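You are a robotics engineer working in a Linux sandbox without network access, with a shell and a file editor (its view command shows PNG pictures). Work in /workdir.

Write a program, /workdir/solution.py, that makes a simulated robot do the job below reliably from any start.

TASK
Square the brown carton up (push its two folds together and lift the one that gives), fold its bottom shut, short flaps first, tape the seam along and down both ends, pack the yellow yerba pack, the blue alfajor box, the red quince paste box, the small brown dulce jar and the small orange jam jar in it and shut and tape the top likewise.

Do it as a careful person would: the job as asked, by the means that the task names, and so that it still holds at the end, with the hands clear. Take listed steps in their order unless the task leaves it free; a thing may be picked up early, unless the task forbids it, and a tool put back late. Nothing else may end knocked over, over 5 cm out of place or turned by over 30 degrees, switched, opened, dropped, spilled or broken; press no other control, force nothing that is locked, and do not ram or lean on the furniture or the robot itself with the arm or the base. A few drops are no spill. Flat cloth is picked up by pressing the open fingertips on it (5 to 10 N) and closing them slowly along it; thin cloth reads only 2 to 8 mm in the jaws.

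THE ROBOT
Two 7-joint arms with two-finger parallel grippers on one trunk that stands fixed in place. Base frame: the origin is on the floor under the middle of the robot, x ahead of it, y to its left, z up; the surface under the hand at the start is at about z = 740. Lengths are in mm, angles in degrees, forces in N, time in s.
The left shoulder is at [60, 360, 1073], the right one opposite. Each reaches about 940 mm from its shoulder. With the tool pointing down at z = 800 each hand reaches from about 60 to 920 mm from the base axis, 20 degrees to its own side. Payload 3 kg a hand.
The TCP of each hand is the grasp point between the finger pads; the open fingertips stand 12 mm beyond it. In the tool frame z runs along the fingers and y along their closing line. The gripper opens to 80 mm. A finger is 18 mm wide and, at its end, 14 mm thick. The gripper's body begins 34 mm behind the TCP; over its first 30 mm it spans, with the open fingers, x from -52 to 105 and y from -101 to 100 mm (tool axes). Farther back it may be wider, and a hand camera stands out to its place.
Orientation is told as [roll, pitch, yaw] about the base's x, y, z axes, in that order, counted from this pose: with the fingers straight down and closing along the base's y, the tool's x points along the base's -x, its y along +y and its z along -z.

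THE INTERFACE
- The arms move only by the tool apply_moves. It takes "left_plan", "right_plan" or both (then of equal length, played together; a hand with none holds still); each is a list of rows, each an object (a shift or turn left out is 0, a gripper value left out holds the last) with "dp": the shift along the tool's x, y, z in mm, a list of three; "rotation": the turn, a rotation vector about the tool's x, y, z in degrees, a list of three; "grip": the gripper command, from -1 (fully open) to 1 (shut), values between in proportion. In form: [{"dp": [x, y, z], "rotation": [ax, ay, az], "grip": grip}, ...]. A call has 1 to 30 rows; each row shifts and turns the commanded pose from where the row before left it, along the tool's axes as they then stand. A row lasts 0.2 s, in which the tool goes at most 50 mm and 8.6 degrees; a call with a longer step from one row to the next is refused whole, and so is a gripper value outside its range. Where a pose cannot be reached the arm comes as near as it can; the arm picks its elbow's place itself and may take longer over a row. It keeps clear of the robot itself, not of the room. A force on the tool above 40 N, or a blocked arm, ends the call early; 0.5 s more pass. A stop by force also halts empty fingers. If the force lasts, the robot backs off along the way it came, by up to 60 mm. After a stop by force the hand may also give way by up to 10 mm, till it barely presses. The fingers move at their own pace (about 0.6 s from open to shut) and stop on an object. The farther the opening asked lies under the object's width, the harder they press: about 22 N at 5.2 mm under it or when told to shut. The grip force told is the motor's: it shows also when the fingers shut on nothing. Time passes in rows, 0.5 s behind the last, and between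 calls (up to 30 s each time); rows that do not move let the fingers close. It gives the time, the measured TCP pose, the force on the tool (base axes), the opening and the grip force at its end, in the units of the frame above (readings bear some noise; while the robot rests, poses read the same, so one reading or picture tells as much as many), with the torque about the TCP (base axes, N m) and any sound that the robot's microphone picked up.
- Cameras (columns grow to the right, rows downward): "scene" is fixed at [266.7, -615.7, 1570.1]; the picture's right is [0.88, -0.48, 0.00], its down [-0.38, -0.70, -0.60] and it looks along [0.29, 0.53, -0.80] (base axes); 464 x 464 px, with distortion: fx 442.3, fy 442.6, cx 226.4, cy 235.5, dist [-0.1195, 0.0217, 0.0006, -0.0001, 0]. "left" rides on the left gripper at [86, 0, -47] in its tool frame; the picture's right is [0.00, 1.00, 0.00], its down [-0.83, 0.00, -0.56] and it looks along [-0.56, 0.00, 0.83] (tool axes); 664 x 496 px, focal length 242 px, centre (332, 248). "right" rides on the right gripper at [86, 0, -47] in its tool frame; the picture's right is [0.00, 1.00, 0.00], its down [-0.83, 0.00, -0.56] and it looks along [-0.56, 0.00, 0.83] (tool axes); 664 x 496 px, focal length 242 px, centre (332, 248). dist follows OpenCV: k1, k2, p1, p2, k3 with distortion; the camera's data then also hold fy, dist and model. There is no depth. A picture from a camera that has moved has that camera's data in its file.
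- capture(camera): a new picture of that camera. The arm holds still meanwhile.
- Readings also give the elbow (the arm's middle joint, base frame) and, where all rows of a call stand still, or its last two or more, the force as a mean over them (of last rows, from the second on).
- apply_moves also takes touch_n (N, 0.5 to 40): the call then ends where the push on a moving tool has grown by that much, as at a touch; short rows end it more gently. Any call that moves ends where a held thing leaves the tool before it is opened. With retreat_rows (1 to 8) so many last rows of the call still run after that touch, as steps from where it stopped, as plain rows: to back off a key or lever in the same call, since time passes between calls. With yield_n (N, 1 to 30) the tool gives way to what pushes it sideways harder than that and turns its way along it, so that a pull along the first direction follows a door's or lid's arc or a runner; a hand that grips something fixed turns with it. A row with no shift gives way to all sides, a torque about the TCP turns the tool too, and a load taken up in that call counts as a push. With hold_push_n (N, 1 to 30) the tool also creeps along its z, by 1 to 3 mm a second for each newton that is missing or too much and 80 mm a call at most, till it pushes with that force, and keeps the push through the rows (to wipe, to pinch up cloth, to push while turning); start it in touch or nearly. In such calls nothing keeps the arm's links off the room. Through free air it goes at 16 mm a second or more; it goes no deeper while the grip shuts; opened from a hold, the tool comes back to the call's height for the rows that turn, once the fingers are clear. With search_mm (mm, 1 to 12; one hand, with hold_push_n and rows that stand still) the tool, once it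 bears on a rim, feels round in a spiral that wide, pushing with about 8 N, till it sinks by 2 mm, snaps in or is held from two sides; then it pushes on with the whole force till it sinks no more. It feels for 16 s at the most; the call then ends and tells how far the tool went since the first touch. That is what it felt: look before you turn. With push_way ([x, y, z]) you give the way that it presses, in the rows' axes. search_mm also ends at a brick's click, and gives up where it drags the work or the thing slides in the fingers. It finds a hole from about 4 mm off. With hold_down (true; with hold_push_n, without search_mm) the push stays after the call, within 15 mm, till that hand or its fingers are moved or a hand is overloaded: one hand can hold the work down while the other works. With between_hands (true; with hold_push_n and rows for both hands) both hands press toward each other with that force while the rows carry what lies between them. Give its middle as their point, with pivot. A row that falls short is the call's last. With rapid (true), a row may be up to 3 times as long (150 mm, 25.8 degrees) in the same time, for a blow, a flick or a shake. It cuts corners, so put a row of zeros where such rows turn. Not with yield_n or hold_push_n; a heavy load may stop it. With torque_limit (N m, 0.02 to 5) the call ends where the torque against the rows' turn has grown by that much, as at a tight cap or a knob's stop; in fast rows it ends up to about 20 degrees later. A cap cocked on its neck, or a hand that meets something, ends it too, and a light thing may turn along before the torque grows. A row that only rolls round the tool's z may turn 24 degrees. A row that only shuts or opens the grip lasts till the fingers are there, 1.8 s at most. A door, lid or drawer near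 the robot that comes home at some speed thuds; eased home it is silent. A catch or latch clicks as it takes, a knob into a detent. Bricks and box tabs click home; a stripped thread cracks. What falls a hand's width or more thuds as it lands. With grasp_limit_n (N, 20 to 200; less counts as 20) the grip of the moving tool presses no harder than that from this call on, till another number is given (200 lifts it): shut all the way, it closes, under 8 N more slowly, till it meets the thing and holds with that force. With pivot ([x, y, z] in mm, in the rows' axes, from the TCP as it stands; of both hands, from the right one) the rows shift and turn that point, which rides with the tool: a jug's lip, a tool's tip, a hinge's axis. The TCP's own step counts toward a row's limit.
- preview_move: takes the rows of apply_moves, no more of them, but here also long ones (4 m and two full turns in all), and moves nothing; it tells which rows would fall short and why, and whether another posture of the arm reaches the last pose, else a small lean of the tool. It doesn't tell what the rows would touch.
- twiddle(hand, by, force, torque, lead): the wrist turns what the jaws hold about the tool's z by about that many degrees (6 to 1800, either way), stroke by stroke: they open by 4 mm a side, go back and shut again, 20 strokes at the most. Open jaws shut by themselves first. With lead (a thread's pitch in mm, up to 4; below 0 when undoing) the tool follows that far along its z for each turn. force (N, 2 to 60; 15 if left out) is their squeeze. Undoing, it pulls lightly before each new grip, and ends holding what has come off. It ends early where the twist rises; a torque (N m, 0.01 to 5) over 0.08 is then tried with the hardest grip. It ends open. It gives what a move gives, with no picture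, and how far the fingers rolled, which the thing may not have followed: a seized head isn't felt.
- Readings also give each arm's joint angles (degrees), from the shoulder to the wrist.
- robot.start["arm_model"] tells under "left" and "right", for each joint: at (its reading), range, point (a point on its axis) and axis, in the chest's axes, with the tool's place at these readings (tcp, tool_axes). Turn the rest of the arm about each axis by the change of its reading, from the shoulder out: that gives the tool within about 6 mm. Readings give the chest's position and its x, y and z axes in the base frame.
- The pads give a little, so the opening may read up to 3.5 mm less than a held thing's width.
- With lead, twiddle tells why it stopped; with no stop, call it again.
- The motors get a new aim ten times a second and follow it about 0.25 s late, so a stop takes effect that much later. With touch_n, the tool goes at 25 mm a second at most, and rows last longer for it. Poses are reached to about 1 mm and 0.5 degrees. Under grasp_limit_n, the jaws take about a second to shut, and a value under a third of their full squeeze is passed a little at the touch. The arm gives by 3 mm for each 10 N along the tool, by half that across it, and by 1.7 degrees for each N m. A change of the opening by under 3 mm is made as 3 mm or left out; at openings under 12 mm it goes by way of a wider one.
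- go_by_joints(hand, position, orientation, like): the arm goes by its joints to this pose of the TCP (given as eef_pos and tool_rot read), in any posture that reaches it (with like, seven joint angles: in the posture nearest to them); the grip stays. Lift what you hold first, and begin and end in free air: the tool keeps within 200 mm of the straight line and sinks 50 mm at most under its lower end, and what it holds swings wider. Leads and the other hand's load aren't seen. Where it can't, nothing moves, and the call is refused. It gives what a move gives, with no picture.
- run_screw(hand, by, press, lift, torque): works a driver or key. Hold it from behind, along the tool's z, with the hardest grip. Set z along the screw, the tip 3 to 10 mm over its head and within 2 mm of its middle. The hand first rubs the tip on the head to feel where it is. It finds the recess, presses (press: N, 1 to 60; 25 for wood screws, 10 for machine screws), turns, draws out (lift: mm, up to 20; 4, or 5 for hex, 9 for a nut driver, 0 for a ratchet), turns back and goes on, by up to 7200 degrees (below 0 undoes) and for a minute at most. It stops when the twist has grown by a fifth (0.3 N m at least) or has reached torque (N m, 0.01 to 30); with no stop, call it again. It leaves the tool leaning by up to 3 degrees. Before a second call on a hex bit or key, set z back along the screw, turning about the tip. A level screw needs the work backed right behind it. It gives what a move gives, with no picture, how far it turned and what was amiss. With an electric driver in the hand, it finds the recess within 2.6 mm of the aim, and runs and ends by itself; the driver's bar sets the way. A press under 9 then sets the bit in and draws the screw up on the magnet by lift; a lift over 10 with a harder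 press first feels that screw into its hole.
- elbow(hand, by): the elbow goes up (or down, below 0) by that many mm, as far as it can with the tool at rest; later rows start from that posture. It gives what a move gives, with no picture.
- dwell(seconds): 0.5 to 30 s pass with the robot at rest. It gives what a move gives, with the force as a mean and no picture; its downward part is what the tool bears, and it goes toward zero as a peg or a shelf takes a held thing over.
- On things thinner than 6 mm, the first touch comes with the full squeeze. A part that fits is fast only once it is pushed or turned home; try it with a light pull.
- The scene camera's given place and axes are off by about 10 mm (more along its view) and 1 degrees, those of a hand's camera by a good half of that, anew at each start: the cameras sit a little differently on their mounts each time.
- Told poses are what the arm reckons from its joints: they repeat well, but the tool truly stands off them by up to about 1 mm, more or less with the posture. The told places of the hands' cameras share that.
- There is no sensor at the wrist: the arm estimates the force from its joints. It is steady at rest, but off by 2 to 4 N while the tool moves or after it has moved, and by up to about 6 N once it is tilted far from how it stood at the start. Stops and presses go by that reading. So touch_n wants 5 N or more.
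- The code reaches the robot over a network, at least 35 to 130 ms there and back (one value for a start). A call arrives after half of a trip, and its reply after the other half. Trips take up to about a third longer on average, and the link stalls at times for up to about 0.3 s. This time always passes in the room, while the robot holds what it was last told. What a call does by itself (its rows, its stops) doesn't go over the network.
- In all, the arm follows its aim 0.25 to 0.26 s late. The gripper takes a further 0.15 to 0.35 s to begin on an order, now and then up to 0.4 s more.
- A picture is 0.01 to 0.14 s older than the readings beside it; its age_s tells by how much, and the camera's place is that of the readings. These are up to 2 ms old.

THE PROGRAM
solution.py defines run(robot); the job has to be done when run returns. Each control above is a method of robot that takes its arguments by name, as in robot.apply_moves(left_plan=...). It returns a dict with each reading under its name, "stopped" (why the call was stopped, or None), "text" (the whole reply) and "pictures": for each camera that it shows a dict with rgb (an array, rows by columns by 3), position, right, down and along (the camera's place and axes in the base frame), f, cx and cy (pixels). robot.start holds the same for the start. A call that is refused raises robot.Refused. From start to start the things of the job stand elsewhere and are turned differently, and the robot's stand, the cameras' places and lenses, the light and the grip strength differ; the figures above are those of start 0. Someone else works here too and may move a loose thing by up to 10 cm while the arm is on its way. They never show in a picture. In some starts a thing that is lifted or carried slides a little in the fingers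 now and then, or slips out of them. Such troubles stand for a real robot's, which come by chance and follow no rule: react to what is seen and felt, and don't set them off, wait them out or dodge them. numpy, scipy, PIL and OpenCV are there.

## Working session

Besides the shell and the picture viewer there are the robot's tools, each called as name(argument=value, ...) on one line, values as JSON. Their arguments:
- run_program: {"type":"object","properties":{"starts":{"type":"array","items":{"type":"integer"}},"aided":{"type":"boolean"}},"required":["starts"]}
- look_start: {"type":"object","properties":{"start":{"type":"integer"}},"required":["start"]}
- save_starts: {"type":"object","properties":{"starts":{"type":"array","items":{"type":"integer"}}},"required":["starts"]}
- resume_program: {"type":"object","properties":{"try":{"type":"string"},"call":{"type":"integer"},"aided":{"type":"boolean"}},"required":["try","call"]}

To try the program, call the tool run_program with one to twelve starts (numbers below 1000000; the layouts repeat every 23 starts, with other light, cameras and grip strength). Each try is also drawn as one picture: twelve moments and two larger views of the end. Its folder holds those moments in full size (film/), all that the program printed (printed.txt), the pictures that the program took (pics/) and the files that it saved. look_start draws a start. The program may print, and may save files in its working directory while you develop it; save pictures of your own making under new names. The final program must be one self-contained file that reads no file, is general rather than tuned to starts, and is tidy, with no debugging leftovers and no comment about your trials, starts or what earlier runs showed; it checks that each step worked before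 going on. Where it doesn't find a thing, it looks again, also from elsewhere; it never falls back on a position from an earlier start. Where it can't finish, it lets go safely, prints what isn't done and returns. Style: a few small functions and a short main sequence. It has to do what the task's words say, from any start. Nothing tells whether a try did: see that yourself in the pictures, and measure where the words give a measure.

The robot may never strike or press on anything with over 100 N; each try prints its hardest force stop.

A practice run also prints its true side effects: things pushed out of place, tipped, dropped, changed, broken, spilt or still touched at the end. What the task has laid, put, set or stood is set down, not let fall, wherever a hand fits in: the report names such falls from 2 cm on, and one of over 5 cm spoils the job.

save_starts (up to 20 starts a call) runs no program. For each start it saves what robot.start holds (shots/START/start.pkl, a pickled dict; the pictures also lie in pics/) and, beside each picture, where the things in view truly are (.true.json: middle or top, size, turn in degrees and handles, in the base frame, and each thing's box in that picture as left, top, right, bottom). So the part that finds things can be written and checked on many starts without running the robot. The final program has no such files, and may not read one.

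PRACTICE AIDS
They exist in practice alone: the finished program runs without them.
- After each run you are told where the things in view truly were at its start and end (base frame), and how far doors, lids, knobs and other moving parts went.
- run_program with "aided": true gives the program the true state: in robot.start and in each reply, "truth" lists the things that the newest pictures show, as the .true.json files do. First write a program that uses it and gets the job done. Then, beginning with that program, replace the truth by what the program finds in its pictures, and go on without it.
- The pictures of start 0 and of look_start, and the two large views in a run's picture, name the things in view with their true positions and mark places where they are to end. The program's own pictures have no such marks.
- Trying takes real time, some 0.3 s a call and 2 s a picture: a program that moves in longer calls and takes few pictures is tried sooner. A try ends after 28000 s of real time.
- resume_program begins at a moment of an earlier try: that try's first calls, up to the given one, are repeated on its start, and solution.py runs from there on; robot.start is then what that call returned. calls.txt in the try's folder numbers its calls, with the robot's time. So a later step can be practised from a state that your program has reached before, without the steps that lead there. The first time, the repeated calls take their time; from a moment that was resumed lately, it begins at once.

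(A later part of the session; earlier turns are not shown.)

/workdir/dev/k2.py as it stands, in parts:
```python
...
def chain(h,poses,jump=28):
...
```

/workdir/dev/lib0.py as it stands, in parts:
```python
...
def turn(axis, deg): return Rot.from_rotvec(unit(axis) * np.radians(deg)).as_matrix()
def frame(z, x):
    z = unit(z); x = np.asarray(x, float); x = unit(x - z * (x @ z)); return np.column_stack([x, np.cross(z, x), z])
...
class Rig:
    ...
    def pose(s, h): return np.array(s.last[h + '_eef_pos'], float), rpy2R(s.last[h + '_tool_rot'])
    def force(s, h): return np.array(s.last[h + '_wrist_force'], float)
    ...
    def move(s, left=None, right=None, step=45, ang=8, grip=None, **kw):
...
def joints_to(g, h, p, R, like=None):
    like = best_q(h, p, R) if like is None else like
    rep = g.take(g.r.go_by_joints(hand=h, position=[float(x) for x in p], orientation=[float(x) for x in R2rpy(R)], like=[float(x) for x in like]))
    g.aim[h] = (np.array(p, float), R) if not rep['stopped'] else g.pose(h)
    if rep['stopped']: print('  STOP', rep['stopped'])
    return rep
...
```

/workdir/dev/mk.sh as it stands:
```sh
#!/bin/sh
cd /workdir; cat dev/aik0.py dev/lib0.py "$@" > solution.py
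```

resume_program(try="runs/016_start2", call=38, aided=true)

```text
start 2: the program ran to its end; ended at 134 s after 71 calls; force stops 0; side effects: none; picture: runs/021_start2/film.png
truly, at the start (base frame, mm): brown carton middle [560.0, -235.0, 742.0], turned -90.0 degrees; yellow yerba pack middle [721.0, 64.0, 775.0], turned -112.0 degrees; brown carton inside top [515.0, -235.0, 823.0], turned -90.0 degrees; blue alfajor box middle [806.0, 29.0, 771.0], turned -112.0 degrees; red quince paste box middle [596.0, 115.0, 767.0], turned -112.0 degrees; small brown dulce jar middle [671.0, 140.0, 779.0], turned -112.0 degrees; small orange jam jar middle [632.0, 44.0, 779.0], turned -112.0 degrees; brown carton front bottom flap middle [469.0, -235.0, 742.0], turned to 0.0 degrees (shut 90.0, open 0.0); brown carton left bottom flap middle [473.0, -195.0, 748.0], turned to 0.0 degrees (shut 90.0, open 0.0); brown carton back bottom flap middle [469.0, -395.0, 751.0], turned to 0.0 degrees (shut 90.0, open 0.0); brown carton left wall middle [560.0, -195.0, 748.0], turned to 2.0 degrees (shut 90.0, open 0.0); brown carton back wall middle [560.0, -395.0, 751.0], turned to 178.0 degrees (shut 90.0, open 0.0); brown carton front top flap middle [651.0, -235.0, 742.0], turned to 0.0 degrees (shut 90.0, open 0.0); brown carton left top flap middle [647.0, -195.0, 748.0], turned to 0.0 degrees (shut 90.0, open 0.0); brown carton back top flap middle [651.0, -395.0, 751.0], turned to 0.0 degrees (shut 90.0, open 0.0); green parts tray middle [709.0, 69.0, 746.0], turned -112.0 degrees
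truly, at the end (base frame, mm): brown carton middle [558.0, -164.0, 852.0], turned -91.0 degrees; yellow yerba pack middle [721.0, 64.0, 775.0], turned -112.0 degrees; blue alfajor box middle [806.0, 29.0, 771.0], turned -112.0 degrees; small brown dulce jar middle [671.0, 140.0, 779.0], turned -112.0 degrees; brown carton back wall middle [554.0, -327.0, 854.0], turned to 114.3 degrees (shut 90.0, open 0.0); brown carton back top flap middle [646.0, -328.0, 853.0], turned to 1.5 degrees (shut 90.0, open 0.0); brown carton front top flap middle [649.0, -166.0, 852.0], turned to 0.0 degrees (shut 90.0, open 0.0); brown carton back bottom flap middle [463.0, -326.0, 854.0], turned to 0.0 degrees (shut 90.0, open 0.0); brown carton front bottom flap middle [466.0, -163.0, 852.0], turned to 0.4 degrees (shut 90.0, open 0.0); brown carton left wall middle [557.0, -196.0, 964.0], turned to 65.7 degrees (shut 90.0, open 0.0); brown carton right wall middle [555.0, -295.0, 742.0], turned to 65.7 degrees (shut 90.0, open 0.0); brown carton left top flap middle [644.0, -198.0, 964.0], turned to 0.1 degrees (shut 90.0, open 0.0); brown carton left bottom flap middle [469.0, -195.0, 964.0], turned to 0.1 degrees (shut 90.0, open 0.0); brown carton right top flap middle [642.0, -297.0, 742.0], turned to 0.7 degrees (shut 90.0, open 0.0); brown carton right bottom flap middle [468.0, -293.0, 743.0], turned to 1.2 degrees (shut 90.0, open 0.0); green parts tray middle [709.0, 69.0, 746.0], turned -112.0 degrees
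truly, parts that move: brown carton front bottom flap turns from 90 (shut) to 0 (open) degrees: 0 at the start, 0 to 0.4 on the way, 0.4 at the end; brown carton left bottom flap turns from 90 (shut) to 0 (open) degrees: 0 at the start, 0 to 0.1 on the way, 0.1 at the end; brown carton back bottom flap turns from 90 (shut) to 0 (open) degrees: 0 at the start, 0 to 0 on the way, 0 at the end; brown carton left wall turns from 90 (shut) to 0 (open) degrees: 2 at the start, 2 to 89.7 on the way, 65.7 at the end; brown carton back wall turns from 90 (shut) to 0 (open) degrees: 178 at the start, 90.3 to 178 on the way, 114.3 at the end; brown carton front top flap turns from 90 (shut) to 0 (open) degrees: 0 at the start, 0 to 0 on the way, 0 at the end; brown carton left top flap turns from 90 (shut) to 0 (open) degrees: 0 at the start, 0 to 0.1 on the way, 0.1 at the end; brown carton back top flap turns from 90 (shut) to 0 (open) degrees: 0 at the start, 0 to 2 on the way, 1.5 at the end
0 2 -1N dz-1 z861 y-90 t76 th76 | 3N dz-1 z861 y-90 t77 th77 | 7N dz-1 z861 y-90 t77 th77 | 11N dz-1 z861 y-90 t77 th77 | up 7N dz-3 z881 y-89 t89 th90 | rel dz-1 z863 y-90 t81 th81
0 10 2N dz-1 z861 y-90 t77 th77 | 4N dz-1 z861 y-90 t77 th77 | 9N dz-1 z861 y-90 t78 th78 | 12N dz-1 z862 y-90 t78 th78 | up 10N dz-2 z881 y-90 t81 th81 | rel dz-1 z861 y-90 t77 th77
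-45 10 6N dz-1 z862 y-90 t79 th79 | 9N dz-1 z863 y-91 t81 th81 | 10N dz-1 z863 y-91 t83 th83 | 13N dz-1 z863 y-91 t83 th83 | up 10N dz-3 z882 y-90 t89 th90 | rel dz-1 z863 y-91 t83 th83
  short 26 left 18.3 6.7 [-20.4, 99.8, 85.5, 102.7, 61.1, -7.6, -207.4]
  short 26 right 13.5 4.9 [-52.8, 36.8, 26.3, 121.0, 60.0, 76.4, -196.5]
  short 27 left 9.8 6.0 [-20.3, 98.4, 85.0, 102.8, 61.6, -7.8, -206.3]
-45 20 2N dz-1 z863 y-92 t81 th81 | 4N dz-1 z863 y-92 t83 th83 | 7N dz-1 z863 y-92 t83 th83 | 9N dz-1 z864 y-92 t87 th86 | up 7N dz-1 z882 y-74 t89 th89 | rel dz-1 z863 y-91 t83 th82
0 20 2N dz-1 z861 y-91 t76 th76 | 2N dz-1 z861 y-91 t77 th77 | 4N dz4 z861 y-91 t77 th75 | 3N dz20 z860 y-91 t75 th68 | up 3N dz17 z858 y-91 t71 th65 | rel dz-2 z856 y-91 t68 th68
-45 30 7N dz-1 z858 y-93 t72 th72 | 2N dz11 z861 y-101 t78 th74 | 3N dz21 z863 y-97 t82 th74 | 3N dz32 z862 y-98 t81 th69 | up 0N dz34 z863 y-98 t82 th69 | rel dz-1 z860 y-105 t75 th75
0 30 10N dz-1 z860 y-103 t75 th75 | 12N dz-1 z860 y-101 t74 th74 | 3N dz11 z859 y-92 t73 th68 | 4N dz22 z858 y-91 t72 th63 | up 1N dz18 z871 y-70 t70 th63 | rel dz-2 z854 y-91 t66 th66
```

```bash
cd /workdir; cat > dev/clamp0.py <<'EOF'
def clamp_poses(c, yaw, psi, half, gam=0):
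    """c: point midway between the contacts; psi=0: cameras up"""
    a = turn(Z, yaw) @ np.array([0, 1., 0]); up = turn(a, psi) @ Z; out = {}
    for h, s in (('left', 1), ('right', -1)):
        R = frame(-s * a * np.cos(np.radians(gam)) - up * np.sin(np.radians(gam)), up)
        out[h] = (np.asarray(c, float) + s * a * half - R @ np.array([9, 0, 12.]) + up * 9, R)
    return out
def seq(L): return {h: [x[h] for x in L] for h in ('left', 'right')}
def jj(g): print('    q', g.last['left_joint angles'], g.last['right_joint angles'])
def pose_line(rep):
    out = []
    for t in rep.get('truth', []):
        n = t['name']
        if n == 'brown carton': out.append(f"C{t['centre']} y{t['yaw']} t{t['tilt']}")
        elif n.startswith('brown carton') and 'now' in t: out.append(''.join(w[0] for w in n.split()[2:]).replace('bb','Bb').replace('bt','Bt') + f"={t['now']:.0f}")
    return ' '.join(sorted(out))
EOF
cat > dev/k3.py <<'EOF'
from k2 import *
np.set_printoptions(suppress=True,precision=0,linewidth=200)
exec(open('/workdir/dev/clamp0.py').read())
for x in (420,500,580,660,720):
  for y in (-120,-250):
    for p0,p1 in ((-90,0),(0,90),(90,0),(0,-90)):
        P=[clamp_poses((x,y,z),0,psi,82) for psi,z in zip(np.linspace(p0,p1,9),(900,940,960,960,960,950,930,900,870))]
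        r=[chain(h,[p[h] for p in P]) for h in ('left','right')]
        if p0 in(-90,0) and p1 in (0,90): print(x,y,p0,p1,[round(a[0]) for a in r],*[(a[1][0],a[1][-1]) for a in r if a[1] is not None and x==580])
EOF
cd dev; python3 k3.py
```

```text
420 -120 -90 0 [32, 22]
420 -120 0 90 [27, 19]
420 -250 -90 0 [47, 33]
420 -250 0 90 [33, 27]
500 -120 -90 0 [42, 35]
500 -120 0 90 [15, 11]
500 -250 -90 0 [49, 44]
500 -250 0 90 [19, 15]
580 -120 -90 0 [53, 50] (array([ 12.,  37.,  10., 114., 105.,  76., -64.]), array([ 13.,  42.,   8., 112., 105.,  77.,  24.])) (array([-15.,  34.,   8., 120.,  81.,  89., -64.]), array([-17.,  39.,  11., 118.,  79.,  87.,  24.]))
580 -120 0 90 [7, 3] (array([-13.,  45.,  37., 114.,  93.,  61.,  24.]), array([-18.,  53.,  43., 112.,  87.,  55., 112.])) (array([-34.,  38.,  29., 121.,  73.,  79.,  28.]), array([-33.,  42.,  28., 119.,  72.,  78., 116.]))
580 -250 -90 0 [47, 57] (array([ 12.,  48.,  25., 100., 106.,  59., -64.]), array([ 30.,  48.,   3.,  99., 117.,  71.,  28.])) (array([-12.,  38., -11., 113.,  75., 105., -64.]), array([-13.,  42., -10., 111.,  75., 104.,  24.]))
580 -250 0 90 [7, 7] (array([-1., 55., 42., 99., 97., 49., 24.]), array([ -7.,  65.,  50.,  97.,  88.,  42., 112.])) (array([-26.,  38.,   5., 114.,  69.,  98.,  28.]), array([  8.,  48., -33., 111.,  86., 118., 112.]))
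660 -120 -90 0 [48, 52]
660 -120 0 90 [-1, -1]
660 -250 -90 0 [41, 47]
660 -250 0 90 [-1, -1]
720 -120 -90 0 [41, 42]
720 -120 0 90 [-1, -1]
720 -250 -90 0 [30, 39]
720 -250 0 90 [-1, -1]
```

```bash
cd /workdir; cat > dev/e12.py <<'EOF'
def run(robot):
    g = Rig(robot)
    c = np.array([560, -313 + 7, 891.])
    g.move(left=(g.pose('left')[0] + [0, 120, 0], None), right=(g.pose('right')[0] + [0, -20, 160], None), grip=-0.25)
    P = clamp_poses(c + Z * 90, 0, -90, 170)
    for h in P: joints_to(g, h, *P[h])
    jj(g)
    g.move(**seq([clamp_poses(c, 0, -90, 140), clamp_poses(c, 0, -90, 105)]))
    robot.capture(camera='left'); robot.capture(camera='right'); rep = robot.capture(camera='scene')
    for half in (88, 83, 79.5):
        rep = g.move(**clamp_poses(c, 0, -90, half), step=4); print(half, g.force('left'), g.force('right'), pose_line(rep))
    rep = g.move(**clamp_poses(c + Z * 70, 0, -90, half), step=15); print(g.force('left'), g.force('right'), pose_line(rep))
    m1 = np.array([560, -306, 935.]); m2 = np.array([560, -230, 935.])
    def at(m, psi): return clamp_poses(m + turn([0, 1, 0], psi + 90) @ Z * 28, 0, psi, half)
    rep = g.move(**seq([at(m1 + (m2 - m1) * f, -90 + 90 * f) for f in np.linspace(0, 1, 14)])); print(g.force('left'), g.force('right'), pose_line(rep)); jj(g)
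    c = m2 + [28, 0, 0]; c[2] = 880
    rep = g.move(**clamp_poses(c, 0, 0, half), step=20); c[2] = 870
    rep = g.move(**clamp_poses(c, 0, 0, half), step=3); print(g.force('left'), g.force('right'), pose_line(rep))
    robot.capture(camera='scene')
    rep = g.move(**clamp_poses(c, 0, 0, 100), step=4); print(g.force('left'), g.force('right'), pose_line(rep))
    rep = g.move(**seq([clamp_poses(c, 0, 0, 130), clamp_poses(c + Z * 200, 0, 0, 170, 20)])); jj(g)
    robot.capture(camera='left'); robot.capture(camera='right'); rep = robot.capture(camera='scene'); print(pose_line(rep))
EOF
dev/mk.sh dev/clamp0.py dev/e12.py
```

```text
(no output)
```

resume_program(try="runs/016_start2", call=38, aided=true)

```text
start 2: the program ran to its end; ended at 83 s after 20 calls; force stops 0; side effects: none; picture: runs/022_start2/film.png
truly, at the start (base frame, mm): brown carton middle [560.0, -235.0, 742.0], turned -90.0 degrees; yellow yerba pack middle [721.0, 64.0, 775.0], turned -112.0 degrees; brown carton inside top [515.0, -235.0, 823.0], turned -90.0 degrees; blue alfajor box middle [806.0, 29.0, 771.0], turned -112.0 degrees; red quince paste box middle [596.0, 115.0, 767.0], turned -112.0 degrees; small brown dulce jar middle [671.0, 140.0, 779.0], turned -112.0 degrees; small orange jam jar middle [632.0, 44.0, 779.0], turned -112.0 degrees; brown carton front bottom flap middle [469.0, -235.0, 742.0], turned to 0.0 degrees (shut 90.0, open 0.0); brown carton left bottom flap middle [473.0, -195.0, 748.0], turned to 0.0 degrees (shut 90.0, open 0.0); brown carton back bottom flap middle [469.0, -395.0, 751.0], turned to 0.0 degrees (shut 90.0, open 0.0); brown carton left wall middle [560.0, -195.0, 748.0], turned to 2.0 degrees (shut 90.0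, open 0.0); brown carton back wall middle [560.0, -395.0, 751.0], turned to 178.0 degrees (shut 90.0, open 0.0); brown carton front top flap middle [651.0, -235.0, 742.0], turned to 0.0 degrees (shut 90.0, open 0.0); brown carton left top flap middle [647.0, -195.0, 748.0], turned to 0.0 degrees (shut 90.0, open 0.0); brown carton back top flap middle [651.0, -395.0, 751.0], turned to 0.0 degrees (shut 90.0, open 0.0); green parts tray middle [709.0, 69.0, 746.0], turned -112.0 degrees
truly, at the end (base frame, mm): brown carton middle [558.0, -149.0, 871.0], turned -180.0 degrees; yellow yerba pack middle [721.0, 64.0, 775.0], turned -112.0 degrees; brown carton inside top [558.0, -230.0, 916.0], turned -180.0 degrees; blue alfajor box middle [806.0, 29.0, 771.0], turned -112.0 degrees; red quince paste box middle [596.0, 115.0, 767.0], turned -112.0 degrees; small orange jam jar middle [632.0, 44.0, 779.0], turned -112.0 degrees; brown carton back bottom flap middle [559.0, -312.0, 963.0], turned to 0.0 degrees (shut 90.0, open 0.0); brown carton front bottom flap middle [558.0, -149.0, 963.0], turned to 0.1 degrees (shut 90.0, open 0.0); brown carton back wall middle [559.0, -312.0, 871.0], turned to 89.9 degrees (shut 90.0, open 0.0); brown carton left bottom flap middle [680.0, -230.0, 959.0], turned to 0.1 degrees (shut 90.0, open 0.0); brown carton right bottom flap middle [438.0, -231.0, 959.0], turned to 1.3 degrees (shut 90.0, open 0.0); brown carton left wall middle [680.0, -230.0, 871.0], turned to 90.1 degrees (shut 90.0, open 0.0); brown carton right wall middle [437.0, -231.0, 871.0], turned to 90.1 degrees (shut 90.0, open 0.0); brown carton back top flap middle [559.0, -312.0, 780.0], turned to 0.4 degrees (shut 90.0, open 0.0); brown carton front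 top flap middle [558.0, -149.0, 780.0], turned to 0.0 degrees (shut 90.0, open 0.0); brown carton left top flap middle [680.0, -230.0, 784.0], turned to 0.1 degrees (shut 90.0, open 0.0)
truly, parts that move: brown carton front bottom flap turns from 90 (shut) to 0 (open) degrees: 0 at the start, 0 to 0.1 on the way, 0.1 at the end; brown carton left bottom flap turns from 90 (shut) to 0 (open) degrees: 0 at the start, 0 to 0.1 on the way, 0.1 at the end; brown carton back bottom flap turns from 90 (shut) to 0 (open) degrees: 0 at the start, 0 to 0 on the way, 0 at the end; brown carton left wall turns from 90 (shut) to 0 (open) degrees: 2 at the start, 2 to 91 on the way, 90.1 at the end; brown carton back wall turns from 90 (shut) to 0 (open) degrees: 178 at the start, 89 to 178 on the way, 89.9 at the end; brown carton front top flap turns from 90 (shut) to 0 (open) degrees: 0 at the start, 0 to 0 on the way, 0 at the end; brown carton left top flap turns from 90 (shut) to 0 (open) degrees: 0 at the start, 0 to 0.1 on the way, 0.1 at the end; brown carton back top flap turns from 90 (shut) to 0 (open) degrees: 0 at the start, 0 to 0.4 on the way, 0.4 at the end
    q [19.9, 30.7, 13.1, 111.7, 112.1, 66.7, -58.1] [-36.5, 34.0, -0.3, 104.9, 60.8, 113.2, -55.2]
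88 [ 1.2  6.1 -0.2] [-2.  -8.8  3.3] Bbf=0 Btf=0 C[560.0, -231.0, 861.0] y-90.0 t79 bw=101 fbf=0 ftf=0 lbf=0 ltf=0 lw=79 rbf=1 rw=79
83 [-0.9  7.2  3.5] [ -1.6 -13.5   3.8] Bbf=0 Btf=0 C[561.0, -230.0, 862.0] y-90.0 t82 bw=98 fbf=0 ftf=0 lbf=0 ltf=0 lw=82 rbf=1 rw=82
79.5 [-2.2  8.4  3.6] [  0.2 -14.1   5. ] Bbf=0 Btf=0 C[561.0, -227.0, 863.0] y-90.0 t87 bw=93 fbf=0 ftf=0 lbf=0 ltf=0 lw=87 rbf=1 rw=87
[-2.2  8.2 -1.6] [-1.4 -9.6 -0.3] Bbf=0 Btf=0 C[562.0, -224.0, 928.0] y-99.0 t90 bw=89 fbf=0 ftf=0 lbf=0 ltf=0 lw=91 rbf=1 rw=91
[ 2.   6.7 -1.4] [ -0.8 -10.4   0.5] Bbf=0 Btf=0 C[559.0, -149.0, 935.0] y-180.0 t90 bw=90 fbf=0 ftf=0 lbf=0 ltf=0 lw=90 rbf=1 rw=90
    q [15.3, 41.1, 18.3, 102.9, 108.3, 63.7, 30.2] [-22.3, 33.1, 2.8, 115.1, 72.2, 99.3, 30.8]
[-0.8  9.2  0.9] [-0.9 -7.8  7.5] Bbf=0 Btf=0 C[559.0, -148.0, 871.0] y-180.0 t90 bw=90 fbf=0 ftf=0 lbf=0 ltf=0 lw=90 rbf=1 rw=90
[ 0.3  0.  -3.5] [ 0.   2.  -0.5] Bbf=0 Btf=0 C[558.0, -149.0, 871.0] y-180.0 t90 bw=90 fbf=0 ftf=0 lbf=0 ltf=0 lw=90 rbf=1 rtf=0 rw=90
    q [13.1, 13.9, 14.8, 114.4, 86.9, 54.2, 57.4] [-21.3, 14.1, -5.4, 111.7, 59.2, 98.7, 46.7]
Bbf=0 Btf=0 C[558.0, -149.0, 871.0] y-180.0 t90 bw=90 fbf=0 ftf=0 lbf=0 ltf=0 lw=90 rbf=1 rw=90
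```

```bash
cd /workdir; ls dev runs; cat dev/mk.sh; cat dev/lib0.py; cat dev/aik0.py; cat dev/clamp0.py; cat dev/e12.py; tail -5 runs/022_start2/calls.txt
```

```text
dev:
a.png
aik.py
aik0.py
b.png
cam.py
clamp0.py
e1.py
e10.py
e11.py
e12.py
e13.py
e2.py
e3.py
e4.py
e5.py
e6.py
e7.py
e8.py
e9.py
gun0.py
k1.py
k2.py
k3.py
kin.py
lay.py
lib0.py
m0.png
m1.png
mk.sh
mont.py
t.py
tr.py
v.py
variant.txt

runs:
002_start1
004_start0
005_start19
006_start0
006_start1
006_start10
006_start11
006_start2
006_start3
006_start4
006_start5
006_start6
006_start7
006_start8
006_start9
007_start2
008_start2
009_start2
009_start25
009_start48
010_start2
011_start2
012_start2
013_start2
014_start2
015_start2
016_start2
017_start2
018_start2
019_start2
020_start2
021_start2
022_start2
#!/bin/sh
cd /workdir; cat dev/aik0.py dev/lib0.py "$@" > solution.py
import numpy as np, cv2, time, json, os, pickle
from scipy.spatial.transform import Rotation as Rot
R0 = np.diag([-1.0, 1.0, -1.0])
Z = np.array([0, 0, 1.0])
def unit(v):
    v = np.asarray(v, float); return v / np.linalg.norm(v)
def rpy2R(a): return Rot.from_euler('xyz', a, degrees=True).as_matrix() @ R0
def R2rpy(R): return Rot.from_matrix(R @ R0).as_euler('xyz', degrees=True)
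def turn(axis, deg): return Rot.from_rotvec(unit(axis) * np.radians(deg)).as_matrix()
def frame(z, x):
    z = unit(z); x = np.asarray(x, float); x = unit(x - z * (x @ z)); return np.column_stack([x, np.cross(z, x), z])
def look_pose(campos, target, upish):
    al = unit(np.asarray(target, float) - campos)
    dn = unit(-np.asarray(upish, float) + al * (np.asarray(upish, float) @ al))
    rt = np.cross(dn, al)
    C = np.column_stack([rt, dn, al])
    Ct = np.column_stack([[0, 1, 0], unit([-0.827, 0, -0.562]), unit([-0.562, 0, 0.827])])
    R = C @ Ct.T
    return np.asarray(campos, float) - R @ np.array([86, 0, -47.0]), R
class Rig:
    def __init__(s, robot):
        s.r = robot; s.last = robot.start; s.n = 0
        s.aim = {h: s.pose(h) for h in ('left', 'right')}
    def pose(s, h): return np.array(s.last[h + '_eef_pos'], float), rpy2R(s.last[h + '_tool_rot'])
    def force(s, h): return np.array(s.last[h + '_wrist_force'], float)
    def take(s, rep):
        s.n += 1
        if 'left_eef_pos' in rep: s.last = rep
        return rep
    def rows(s, h, poses, start=None):
        p, R = start or s.aim[h]; out = []
        for q, Q in poses:
            out.append({'dp': (R.T @ (q - p)).tolist(), 'rotation': np.degrees(Rot.from_matrix(R.T @ Q).as_rotvec()).tolist()})
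            p, R = q, Q
        return out
    def path(s, goals, step=45, ang=8):
        """goals: {hand: [(p,R),...]} equal lengths"""
        cur = {h: s.aim[h] for h in goals}; out = {h: [] for h in goals}
        for k in range(len(next(iter(goals.values())))):
            n = 1; seg = {}
            for h in goals:
                p, R = cur[h]; q, Q = goals[h][k]
                q = p if q is None else np.asarray(q, float); Q = R if Q is None else Q
                rv = Rot.from_matrix(R.T @ Q).as_rotvec()
                n = max(n, int(np.ceil(np.linalg.norm(q - p) / step)), int(np.ceil(np.degrees(np.linalg.norm(rv)) / ang)))
                seg[h] = (p, R, q, rv); cur[h] = (q, Q)
            for h, (p, R, q, rv) in seg.items():
                out[h] += [(p + (q - p) * i / n, R @ Rot.from_rotvec(rv * i / n).as_matrix()) for i in range(1, n + 1)]
        return out
    def move(s, left=None, right=None, step=45, ang=8, grip=None, **kw):
        goals = {h: (g if isinstance(g, list) else [g]) for h, g in (('left', left), ('right', right)) if g is not None}
        P = s.path(goals, step, ang); n = len(next(iter(P.values())))
        for i in range(0, n, 30):
            plans = {h + '_plan': s.rows(h, P[h][i:i + 30]) for h in P}
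            for pl in plans.values():
                for r in pl:
                    d = np.linalg.norm(r['dp']); a = np.linalg.norm(r['rotation'])
                    if d > 49.5: r['dp'] = [x * 49.5 / d for x in r['dp']]
                    if a > 8.5: r['rotation'] = [x * 8.5 / a for x in r['rotation']]
                if grip is not None: pl[0]['grip'] = grip
            rep = s.take(s.r.apply_moves(**plans, **kw))
            for h in P: s.aim[h] = P[h][i:i + 30][-1]
            if rep['stopped']:
                for h in P: s.aim[h] = s.pose(h)
                print('  STOP', s.n, rep['stopped']); break
        for h in P:
            e = np.linalg.norm(s.pose(h)[0] - P[h][-1][0])
            ea = np.degrees(Rot.from_matrix(s.pose(h)[1].T @ P[h][-1][1]).magnitude())
            if e > 12 or ea > 4:
                s.aim[h] = s.pose(h); print('  short', s.n, h, round(e, 1), round(ea, 1), s.last[h + '_joint angles'])
        return rep
    def grip(s, h, mm, **kw):
        hs = [h] if isinstance(h, str) else h
        return s.take(s.r.apply_moves(**{k + '_plan': [{'grip': float(np.clip(1 - mm / 40, -1, 1))}] for k in hs}, **kw))
    def cap(s, c):
        rep = s.take(s.r.capture(camera=c)); return rep['pictures'][c]
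    def show(s, tag=''):
        L = s.last
        print(f"[{s.n}] {tag} t={L['time']}", *[f"| {h[0]} {L[h+'_eef_pos']} {L[h+'_tool_rot']} F{L[h+'_wrist_force']} o{L[h+'_opening']}" for h in ('left', 'right')])
def truth(rep, name):
    for t in rep.get('truth', []):
        if t['name'] == name: return t
def state(rep, tag=''):
    out = []
    for t in rep.get('truth', []):
        n = t['name']
        if n == 'brown carton': out.append(f"C{t['centre']} y{t['yaw']} t{t['tilt']}")
        elif n.startswith('brown carton') and 'now' in t: out.append(''.join(w[0] for w in n.split()[2:]).replace('bb','Bb').replace('bt','Bt') + f"={t['now']:.0f}")
        elif n == 'red tape gun': out.append(f"G{t['centre']} y{t['yaw']} t{t['tilt']}")
    print('   T', tag, ' '.join(out))
def down(yaw): return rpy2R([0, 0, yaw])
def variant():
    p = '/workdir/dev/variant.txt'; k = int(open(p).read()); open(p, 'w').write(str(k + 1)); return k
def brief(rep):
    T = {t['name']: t for t in rep.get('truth', [])}; c = T.get('brown carton', {})
    th = [T[n]['now'] for n in ('brown carton left wall', 'brown carton right wall') if n in T] + [180 - T[n]['now'] for n in ('brown carton back wall',) if n in T]
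    return f"th={th[0] if th else None} tilt={c.get('tilt')} C={c.get('centre')}"
def gunline(rep):
    t = truth(rep, 'red tape gun')
    return t and f"G{t['centre']} y{t['yaw']} t{t['tilt']} h{t.get('handles')} " + str({k: v for k, v in t.items() if k not in ('name','centre','yaw','tilt','handles','size','foot_top_z')})
ROLLER = np.array([141.5, -50.5, 0])

def best_q(h, p, R, near=None):
    Q, E, W = postures(h, p, R)
    sc = np.minimum(margin(Q), 35) + 0.03 * (E[:, 2] - 1073) - 0.1 * np.abs(Q[:, 2]) - 0.05 * np.abs(Q[:, 0])
    if near is not None: sc = sc - 0.05 * np.abs(Q - near).max(1)
    return Q[np.argmax(sc)]
def joints_to(g, h, p, R, like=None):
    like = best_q(h, p, R) if like is None else like
    rep = g.take(g.r.go_by_joints(hand=h, position=[float(x) for x in p], orientation=[float(x) for x in R2rpy(R)], like=[float(x) for x in like]))
    g.aim[h] = (np.array(p, float), R) if not rep['stopped'] else g.pose(h)
    if rep['stopped']: print('  STOP', rep['stopped'])
    return rep
def names(rep): return [t['name'] for t in rep.get('truth', [])]
import numpy as np
LO=np.array([-164,-99,-164,6,-164,-33,-209.]); HI=np.array([164,99,164,174,164,179,119.])
def _n(v): return v/np.linalg.norm(v,axis=-1,keepdims=True)
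def _d(a,b): return (a*b).sum(-1)
def _ang(a,b,ax): return np.degrees(np.arctan2(_d(np.cross(a,b),ax),_d(a,b)))
def postures(h,p,R,q7=np.arange(-208,119,3.)):
    """all postures (n,7), elbows (n,3), wrists (n,3) that reach the pose"""
    M=np.array([1,-1. if h=='left' else 1,1]); p=p*M; x=R[:,0]*M; z=R[:,2]*M; y=np.cross(z,x)
    S=np.array([60,-360,1073.]); t=np.radians(q7)[:,None]
    x6=-(x*np.cos(t)-y*np.sin(t)); a6=np.cross(x6,z)
    W=p-207*z-88*x6; D=W-S; r=np.linalg.norm(D,axis=1)
    l1,l2=np.hypot(316,82.5),np.hypot(384,82.5); b1,b2=np.arctan2(82.5,316),np.arctan2(82.5,384)
    with np.errstate(invalid='ignore'):
        q4=np.degrees(2*np.pi-np.arccos((l1*l1+l2*l2-r*r)/(2*l1*l2))-(np.pi-b1-b2)*0)-180
        q4=180-np.degrees(np.arccos((l1*l1+l2*l2-r*r)/(2*l1*l2)))+np.degrees(b1+b2)
        g=np.arccos((l2*l2+r*r-l1*l1)/(2*l2*r))+b2
        e1=_n(D-a6*_d(D,a6)[:,None]); e2=np.cross(a6,e1); c=np.cos(g)*r/_d(D,e1); s=np.sqrt(1-c*c)
    out=[];E=[];Ws=[]
    for sg in (1,-1):
        a5=e1*c[:,None]+sg*e2*s[:,None]; a4=_n(np.cross(D,a5)); k=np.radians(q4)[:,None]
        a3=a5*np.cos(k)-np.cross(a4,a5)*np.sin(k); el=S+316*a3+82.5*np.cross(a4,a3)
        q5=_ang(a4,a6,a5); q6=_ang(a5,z[None],a6)
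        for fl in (1,-1):
            q2=fl*np.degrees(np.arccos(np.clip(a3[:,2],-1,1))); q1=np.arctan2(fl*a3[:,1],fl*a3[:,0])
            a2=np.column_stack([-np.sin(q1),np.cos(q1),0*q1])
            out.append(np.column_stack([np.degrees(q1),q2,_ang(a2,a4,a3),q4,q5,q6,q7]));E.append(el*M);Ws.append(W*M)
    Q=np.vstack(out);E=np.vstack(E);Ws=np.vstack(Ws)
    ok=((Q>LO)&(Q<HI)).all(1)
    return Q[ok],E[ok],Ws[ok]
def margin(Q): return np.minimum(Q-LO,HI-Q).min(-1)
def clamp_poses(c, yaw, psi, half, gam=0):
    """c: point midway between the contacts; psi=0: cameras up"""
    a = turn(Z, yaw) @ np.array([0, 1., 0]); up = turn(a, psi) @ Z; out = {}
    for h, s in (('left', 1), ('right', -1)):
        R = frame(-s * a * np.cos(np.radians(gam)) - up * np.sin(np.radians(gam)), up)
        out[h] = (np.asarray(c, float) + s * a * half - R @ np.array([9, 0, 12.]) + up * 9, R)
    return out
def seq(L): return {h: [x[h] for x in L] for h in ('left', 'right')}
def jj(g): print('    q', g.last['left_joint angles'], g.last['right_joint angles'])
def pose_line(rep):
    out = []
    for t in rep.get('truth', []):
        n = t['name']
        if n == 'brown carton': out.append(f"C{t['centre']} y{t['yaw']} t{t['tilt']}")
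        elif n.startswith('brown carton') and 'now' in t: out.append(''.join(w[0] for w in n.split()[2:]).replace('bb','Bb').replace('bt','Bt') + f"={t['now']:.0f}")
    return ' '.join(sorted(out))
def run(robot):
    g = Rig(robot)
    c = np.array([560, -313 + 7, 891.])
    g.move(left=(g.pose('left')[0] + [0, 120, 0], None), right=(g.pose('right')[0] + [0, -20, 160], None), grip=-0.25)
    P = clamp_poses(c + Z * 90, 0, -90, 170)
    for h in P: joints_to(g, h, *P[h])
    jj(g)
    g.move(**seq([clamp_poses(c, 0, -90, 140), clamp_poses(c, 0, -90, 105)]))
    robot.capture(camera='left'); robot.capture(camera='right'); rep = robot.capture(camera='scene')
    for half in (88, 83, 79.5):
        rep = g.move(**clamp_poses(c, 0, -90, half), step=4); print(half, g.force('left'), g.force('right'), pose_line(rep))
    rep = g.move(**clamp_poses(c + Z * 70, 0, -90, half), step=15); print(g.force('left'), g.force('right'), pose_line(rep))
    m1 = np.array([560, -306, 935.]); m2 = np.array([560, -230, 935.])
    def at(m, psi): return clamp_poses(m + turn([0, 1, 0], psi + 90) @ Z * 28, 0, psi, half)
    rep = g.move(**seq([at(m1 + (m2 - m1) * f, -90 + 90 * f) for f in np.linspace(0, 1, 14)])); print(g.force('left'), g.force('right'), pose_line(rep)); jj(g)
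    c = m2 + [28, 0, 0]; c[2] = 880
    rep = g.move(**clamp_poses(c, 0, 0, half), step=20); c[2] = 870
    rep = g.move(**clamp_poses(c, 0, 0, half), step=3); print(g.force('left'), g.force('right'), pose_line(rep))
    robot.capture(camera='scene')
    rep = g.move(**clamp_poses(c, 0, 0, 100), step=4); print(g.force('left'), g.force('right'), pose_line(rep))
    rep = g.move(**seq([clamp_poses(c, 0, 0, 130), clamp_poses(c + Z * 200, 0, 0, 170, 20)])); jj(g)
    robot.capture(camera='left'); robot.capture(camera='right'); rep = robot.capture(camera='scene'); print(pose_line(rep))
54 80.7 s apply_moves
55 82.8 s apply_moves
56 82.9 s capture
57 83.0 s capture
58 83.2 s capture
```

```bash
cd /workdir; cat dev/e11.py; cat dev/gun0.py; cat dev/e9.py; cat dev/v.py; ls runs/022_start2 runs/022_start2/*/; cat shots/2/pics/*scene*.true.json 2>/dev/null | head -150
```

```text
def run(robot):
    g = Rig(robot)
    t = truth(robot.start, 'brown carton'); C = np.array([*t['centre'][:2], 740.]); a = np.radians(t['yaw'])
    u = np.array([np.cos(a), np.sin(a), 0]); v = np.cross(Z, u)
    def tipL(uu, z, lean=0, d=7.):
        R = turn(v, -lean) @ frame(-Z, -u); return (C + u * uu + Z * z - R @ np.array([-9, 0, d]), R)
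    def tipR(uu, z, lean=0, d=7.):
        R = turn(v, lean) @ frame(-Z, u); return (C + u * uu + Z * z - R @ np.array([-9, 0, d]), R)
    g.move(left=tipL(-135, 120), right=tipR(295, 120, -14), grip=-0.25)
    g.move(left=tipL(-130, 20, 5), right=tipR(292, 20, -14), step=30)
    g.move(left=tipL(-130, 8, 5), right=tipR(292, 7, -14), step=4)
    robot.capture(camera='right')
    rep = g.move(left=tipL(-117, 8, 5), right=tipR(277, 7, -14), step=5)
    rep = g.move(left=tipL(-111, 8, 5), right=tipR(271, 19, -14), step=3); print(brief(rep))
    def conf(th, tilt, ub):
        r = np.radians(th); b = np.radians(tilt)
        B = np.array([ub, 3.5]); A = B + 240 * np.array([-np.cos(b), np.sin(b)]); Cc = B + 160 * np.array([np.cos(r - b), np.sin(r - b)])
        return A, Cc
    K = [(15, 0, 120, 5, -10, 5, 7), (30, 0, 120, 5, -5, 2, 7), (45, 3, 120, 8, 0, 0, 7), (60, 12, 120, 15, 5, -1, 7), (75, 22, 120, 28, 15, -2, 7), (90, 30, 120, 38, 25, -2, 8), (105, 35, 120, 42, 30, -3, 9), (118, 38, 120, 46, 35, -3, 10),
         (130, 40, 110, 52, 38, -3, 10), (140, 42, 100, 57, 40, -3, 10), (133, 48, 80, 50, 42, -3, 10), (125, 55, 60, 40, 45, -3, 10), (118, 62, 45, 32, 47, -3, 10), (112, 70, 30, 22, 48, -3, 10), (106, 80, 20, 12, 50, -3, 10)]
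    for th, tilt, ub, ll, lr, sq, d in K:
        A, Cc = conf(th, tilt, ub); e = unit(Cc - A) * sq
        rep = g.move(left=tipL(A[0] + e[0], A[1] + e[1] + 4 * (th < 40), ll, d), right=tipR(Cc[0] - e[0], Cc[1] - e[1], lr, d), step=6); print(th, tilt, g.force('left'), g.force('right'), brief(rep))
        if th in (140, 106): robot.capture(camera='right'); robot.capture(camera='left'); robot.capture(camera='scene')
    def strut(tilt, pen):
        b = np.radians(tilt); A = np.array([20, 3.5]) + (243 - pen) * np.array([-np.cos(b), np.sin(b)]); return tipL(A[0], A[1], 92 - tilt, 12)
    rep = g.move(left=strut(80, 2), step=3); print(g.force('left'), brief(rep))
    for d in (5, 12, 25, 60):
        rep = g.move(right=tipR(Cc[0] + d, Cc[1] - min(d, 15), lr, 10), step=5); print(d, g.force('left'), brief(rep))
    for tilt in (85, 90, 95):
        rep = g.move(left=strut(tilt, 2), step=5); print(tilt, g.force('left'), brief(rep))
    robot.capture(camera='left')
    rep = g.move(left=[strut(90, 2), strut(90, -30)], step=5); print(brief(rep))
    rep = robot.dwell(seconds=3); print(brief(rep))
    state(robot.capture(camera='scene'))
Tg = frame([0, 0, -1], [-1, 0, 0]); pg = np.array([-45, -17, 0.])
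def gp(r, tilt, d=np.array([-1, 0, 0.])):
    zg = np.cross(Z, d); G = turn(zg, tilt) @ np.column_stack([-Z, -d, zg])
    return (np.array(r, float) + G @ (pg - ROLLER), G @ Tg)
def slip(g, rep):
    t = truth(rep, 'red tape gun')
    if not t: return ''
    p, R = g.pose('right'); return 'gun in tool %s' % np.round(R.T @ (np.array(t['centre']) - p), 0)
Tg = frame([0, 0, -1], [-1, 0, 0]); pg = np.array([-45, -17, 0.])
def gp(r, tilt, d=np.array([-1, 0, 0.])):
    zg = np.cross(Z, d); G = turn(zg, tilt) @ np.column_stack([-Z, -d, zg])
    return (np.array(r, float) + G @ (pg - ROLLER), G @ Tg)
def slip(g, rep):
    t = truth(rep, 'red tape gun')
    if not t: return ''
    p, R = g.pose('right'); return 'gun in tool %s' % np.round(R.T @ (np.array(t['centre']) - p), 0)
def run(robot):
    g = Rig(robot)
    g.move(right=look_pose(np.array([520,-560,1020.]),[540,-560,740],[-1,0,0]))
    t = truth(robot.capture(camera='right'), 'red tape gun')
    c = np.array(t['centre']); G = turn(Z, t['yaw'])
    P = c + G @ pg; R = G @ Tg
    g.move(right=(P + Z * 60, R), grip=-0.3)
    g.move(right=(P, R), step=15)
    rep = g.grip('right', 0)
    g.move(right=(P + Z * 300, R), step=30)
    rep = joints_to(g, 'right', *gp((660, -300, 860), 0)); g.show(); print(rep['right_joint angles'])
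    RL = turn([1, 0, 0], -35) @ down(-90)
    g.move(left=(np.array([560, -190, 900.]), RL))
    g.move(left=(np.array([560, -190, 775.]), RL), step=30)
    g.move(left=(np.array([560, -190, 745.]), RL), step=5, touch_n=12); g.show()
    g.move(right=gp((660, -300, 775), 0), step=20)
    rep = robot.capture(camera='left'); print(names(rep))
    rep = robot.dwell(seconds=1); F0 = np.array(rep['right_wrist_force']); print(F0, slip(g, rep))
    for z in (768, 765, 763, 761, 759, 757, 755):
        rep = g.move(right=gp((660, -300, z), 0), step=5); F = g.force('right') - F0; print(z, F.round(1), slip(g, rep))
        if F[2] > 8: break
    robot.capture(camera='left')
    for x in (655, 650, 640, 620, 590, 560, 530):
        rep = g.move(right=gp((x, -300, z), 0), step=5); print(x, (g.force('right') - F0).round(1), rep['right_opening'], slip(g, rep), brief(rep))
        if x in (620, 560): robot.capture(camera='left')
    rep = robot.capture(camera='left'); print(names(rep)); print(rep['text'][-600:])
    robot.capture(camera='scene')
#!/usr/bin/env python3
"""v.py out cols scale files... ; file spec: path[:x0,y0,x1,y1][@r]"""
import sys,cv2,numpy as np,os
out,cols,sc=sys.argv[1],int(sys.argv[2]),float(sys.argv[3])
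ims=[]
for f in sys.argv[4:]:
    rot=f.endswith('@r'); f=f[:-2] if rot else f
    box=None
    if ':' in f: f,b=f.split(':'); box=[int(x) for x in b.split(',')]
    im=cv2.imread(f)
    if box: im=im[box[1]:box[3],box[0]:box[2]]
    if rot: im=im[::-1,::-1]
    im=cv2.resize(np.ascontiguousarray(im),None,fx=sc,fy=sc,interpolation=cv2.INTER_CUBIC if sc>1 else cv2.INTER_AREA)
    cv2.putText(im,os.path.basename(f)[:-4],(3,14),0,0.5,(0,255,255),1)
    ims.append(im)
H=max(i.shape[0] for i in ims);W=max(i.shape[1] for i in ims)
ims=[cv2.copyMakeBorder(i,0,H-i.shape[0],0,W-i.shape[1],0) for i in ims]
while len(ims)%cols: ims.append(np.zeros_like(ims[0]))
cv2.imwrite(out,np.vstack([np.hstack(ims[r:r+cols]) for r in range(0,len(ims),cols)]))
runs/022_start2:
calls.txt
film
film.png
pics
printed.txt
solution.py

runs/022_start2/film/:
00_51s.png
01_57s.png
02_57s.png
03_65s.png
04_67s.png
05_72s.png
06_72s.png
07_79s.png
08_79s.png
09_83s.png
10_83s.png
11_83s.png

runs/022_start2/pics/:
055_left.json
055_left.png
056_right.json
056_right.png
057_scene.json
057_scene.png
067_scene.json
067_scene.png
070_left.json
070_left.png
071_right.json
071_right.png
072_scene.json
072_scene.png
{"time_s": 0.0, "things": [{"name": "brown carton", "centre": [560.0, -235.0, 742.0], "size": [240.0, 101.0, 4.0], "yaw": -90.0, "tilt": 0, "foot_top_z": [740.0, 743.0]}, {"name": "yellow yerba pack", "centre": [721.0, 64.0, 775.0], "size": [115.0, 55.0, 60.0], "yaw": -112.0, "tilt": 0, "foot_top_z": [745.0, 805.0], "box": [77, 267, 138, 307]}, {"name": "brown carton inside", "top": [515.0, -235.0, 823.0], "size": [228.0, 148.0], "yaw": -90.0}, {"name": "blue alfajor box", "centre": [806.0, 29.0, 771.0], "size": [110.0, 52.0, 52.0], "yaw": -112.0, "tilt": 0, "foot_top_z": [745.0, 797.0], "box": [71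, 234, 126, 276]}, {"name": "red quince paste box", "centre": [596.0, 115.0, 767.0], "size": [75.0, 32.0, 45.0], "yaw": -112.0, "tilt": 0, "foot_top_z": [745.0, 790.0], "box": [105, 334, 144, 356]}, {"name": "small brown dulce jar", "centre": [671.0, 140.0, 779.0], "size": [51.0, 51.0, 68.0], "yaw": -112.0, "tilt": 0, "foot_top_z": [745.0, 812.0]}, {"name": "small orange jam jar", "centre": [632.0, 44.0, 779.0], "size": [51.0, 51.0, 68.0], "yaw": -112.0, "tilt": 0, "foot_top_z": [745.0, 812.0], "box": [125, 299, 152, 328]}, {"name": "brown carton front bottom flap", "centre": [469.0, -235.0, 742.0], "handles": [[436.0, -196.0, 742.0]], "moves": "turns", "axis": [0.0, 1.0, 0.0], "pivot": [509.0, -235.0, 742.0], "now": 0.0, "shut_open": [90.0, 0.0], "box": [232, 265, 325, 337]}, {"name": "brown carton left bottom flap", "centre": [473.0, -195.0, 748.0], "handles": [[440.0, -221.0, 749.0]], "moves": "turns", "axis": [0.0, -1.0, 0.03], "pivot": [513.0, -195.0, 748.0], "now": 0.0, "shut_open": [90.0, 0.0], "box": [230, 265, 303, 335]}, {"name": "brown carton back bottom flap", "centre": [469.0, -395.0, 751.0], "handles": [[436.0, -434.0, 751.0]], "moves": "turns", "axis": [0.0, -1.0, 0.0], "pivot": [509.0, -395.0, 751.0], "now": 0.0, "shut_open": [90.0, 0.0], "box": [282, 210, 343, 289]}, {"name": "brown carton left wall", "centre": [560.0, -195.0, 748.0], "moves": "turns", "axis": [-1.0, 0.0, 0.0], "pivot": [560.0, -275.0, 749.0], "now": 2.0, "shut_open": [90.0, 0.0], "box": [202, 236, 279, 310]}, {"name": "brown carton back wall", "centre": [560.0, -395.0, 751.0], "moves": "turns", "axis": [-1.0, 0.0, 0.0], "pivot": [560.0, -515.0, 749.0], "now": 178.0, "shut_open": [90.0, 0.0], "box": [251, 191, 342, 265]}, {"name": "brown carton front top flap", "centre": [651.0, -235.0,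 742.0], "handles": [[684.0, -235.0, 742.0]], "moves": "turns", "axis": [0.0, -1.0, 0.0], "pivot": [611.0, -235.0, 742.0], "now": 0.0, "shut_open": [90.0, 0.0], "box": [180, 213, 252, 272]}, {"name": "brown carton left top flap", "centre": [647.0, -195.0, 748.0], "handles": [[680.0, -195.0, 748.0]], "moves": "turns", "axis": [0.0, 1.0, -0.03], "pivot": [607.0, -195.0, 748.0], "now": 0.0, "shut_open": [90.0, 0.0], "box": [181, 215, 252, 279]}, {"name": "brown carton back top flap", "centre": [651.0, -395.0, 751.0], "handles": [[684.0, -395.0, 751.0]], "moves": "turns", "axis": [0.0, 1.0, 0.0], "pivot": [611.0, -395.0, 751.0], "now": 0.0, "shut_open": [90.0, 0.0], "box": [230, 158, 310, 235]}, {"name": "green parts tray", "centre": [709.0, 69.0, 746.0], "size": [200.0, 300.0, 13.0], "yaw": -112.0, "tilt": 0, "foot_top_z": [740.0, 753.0], "box": [58, 230, 171, 359]}]}
```

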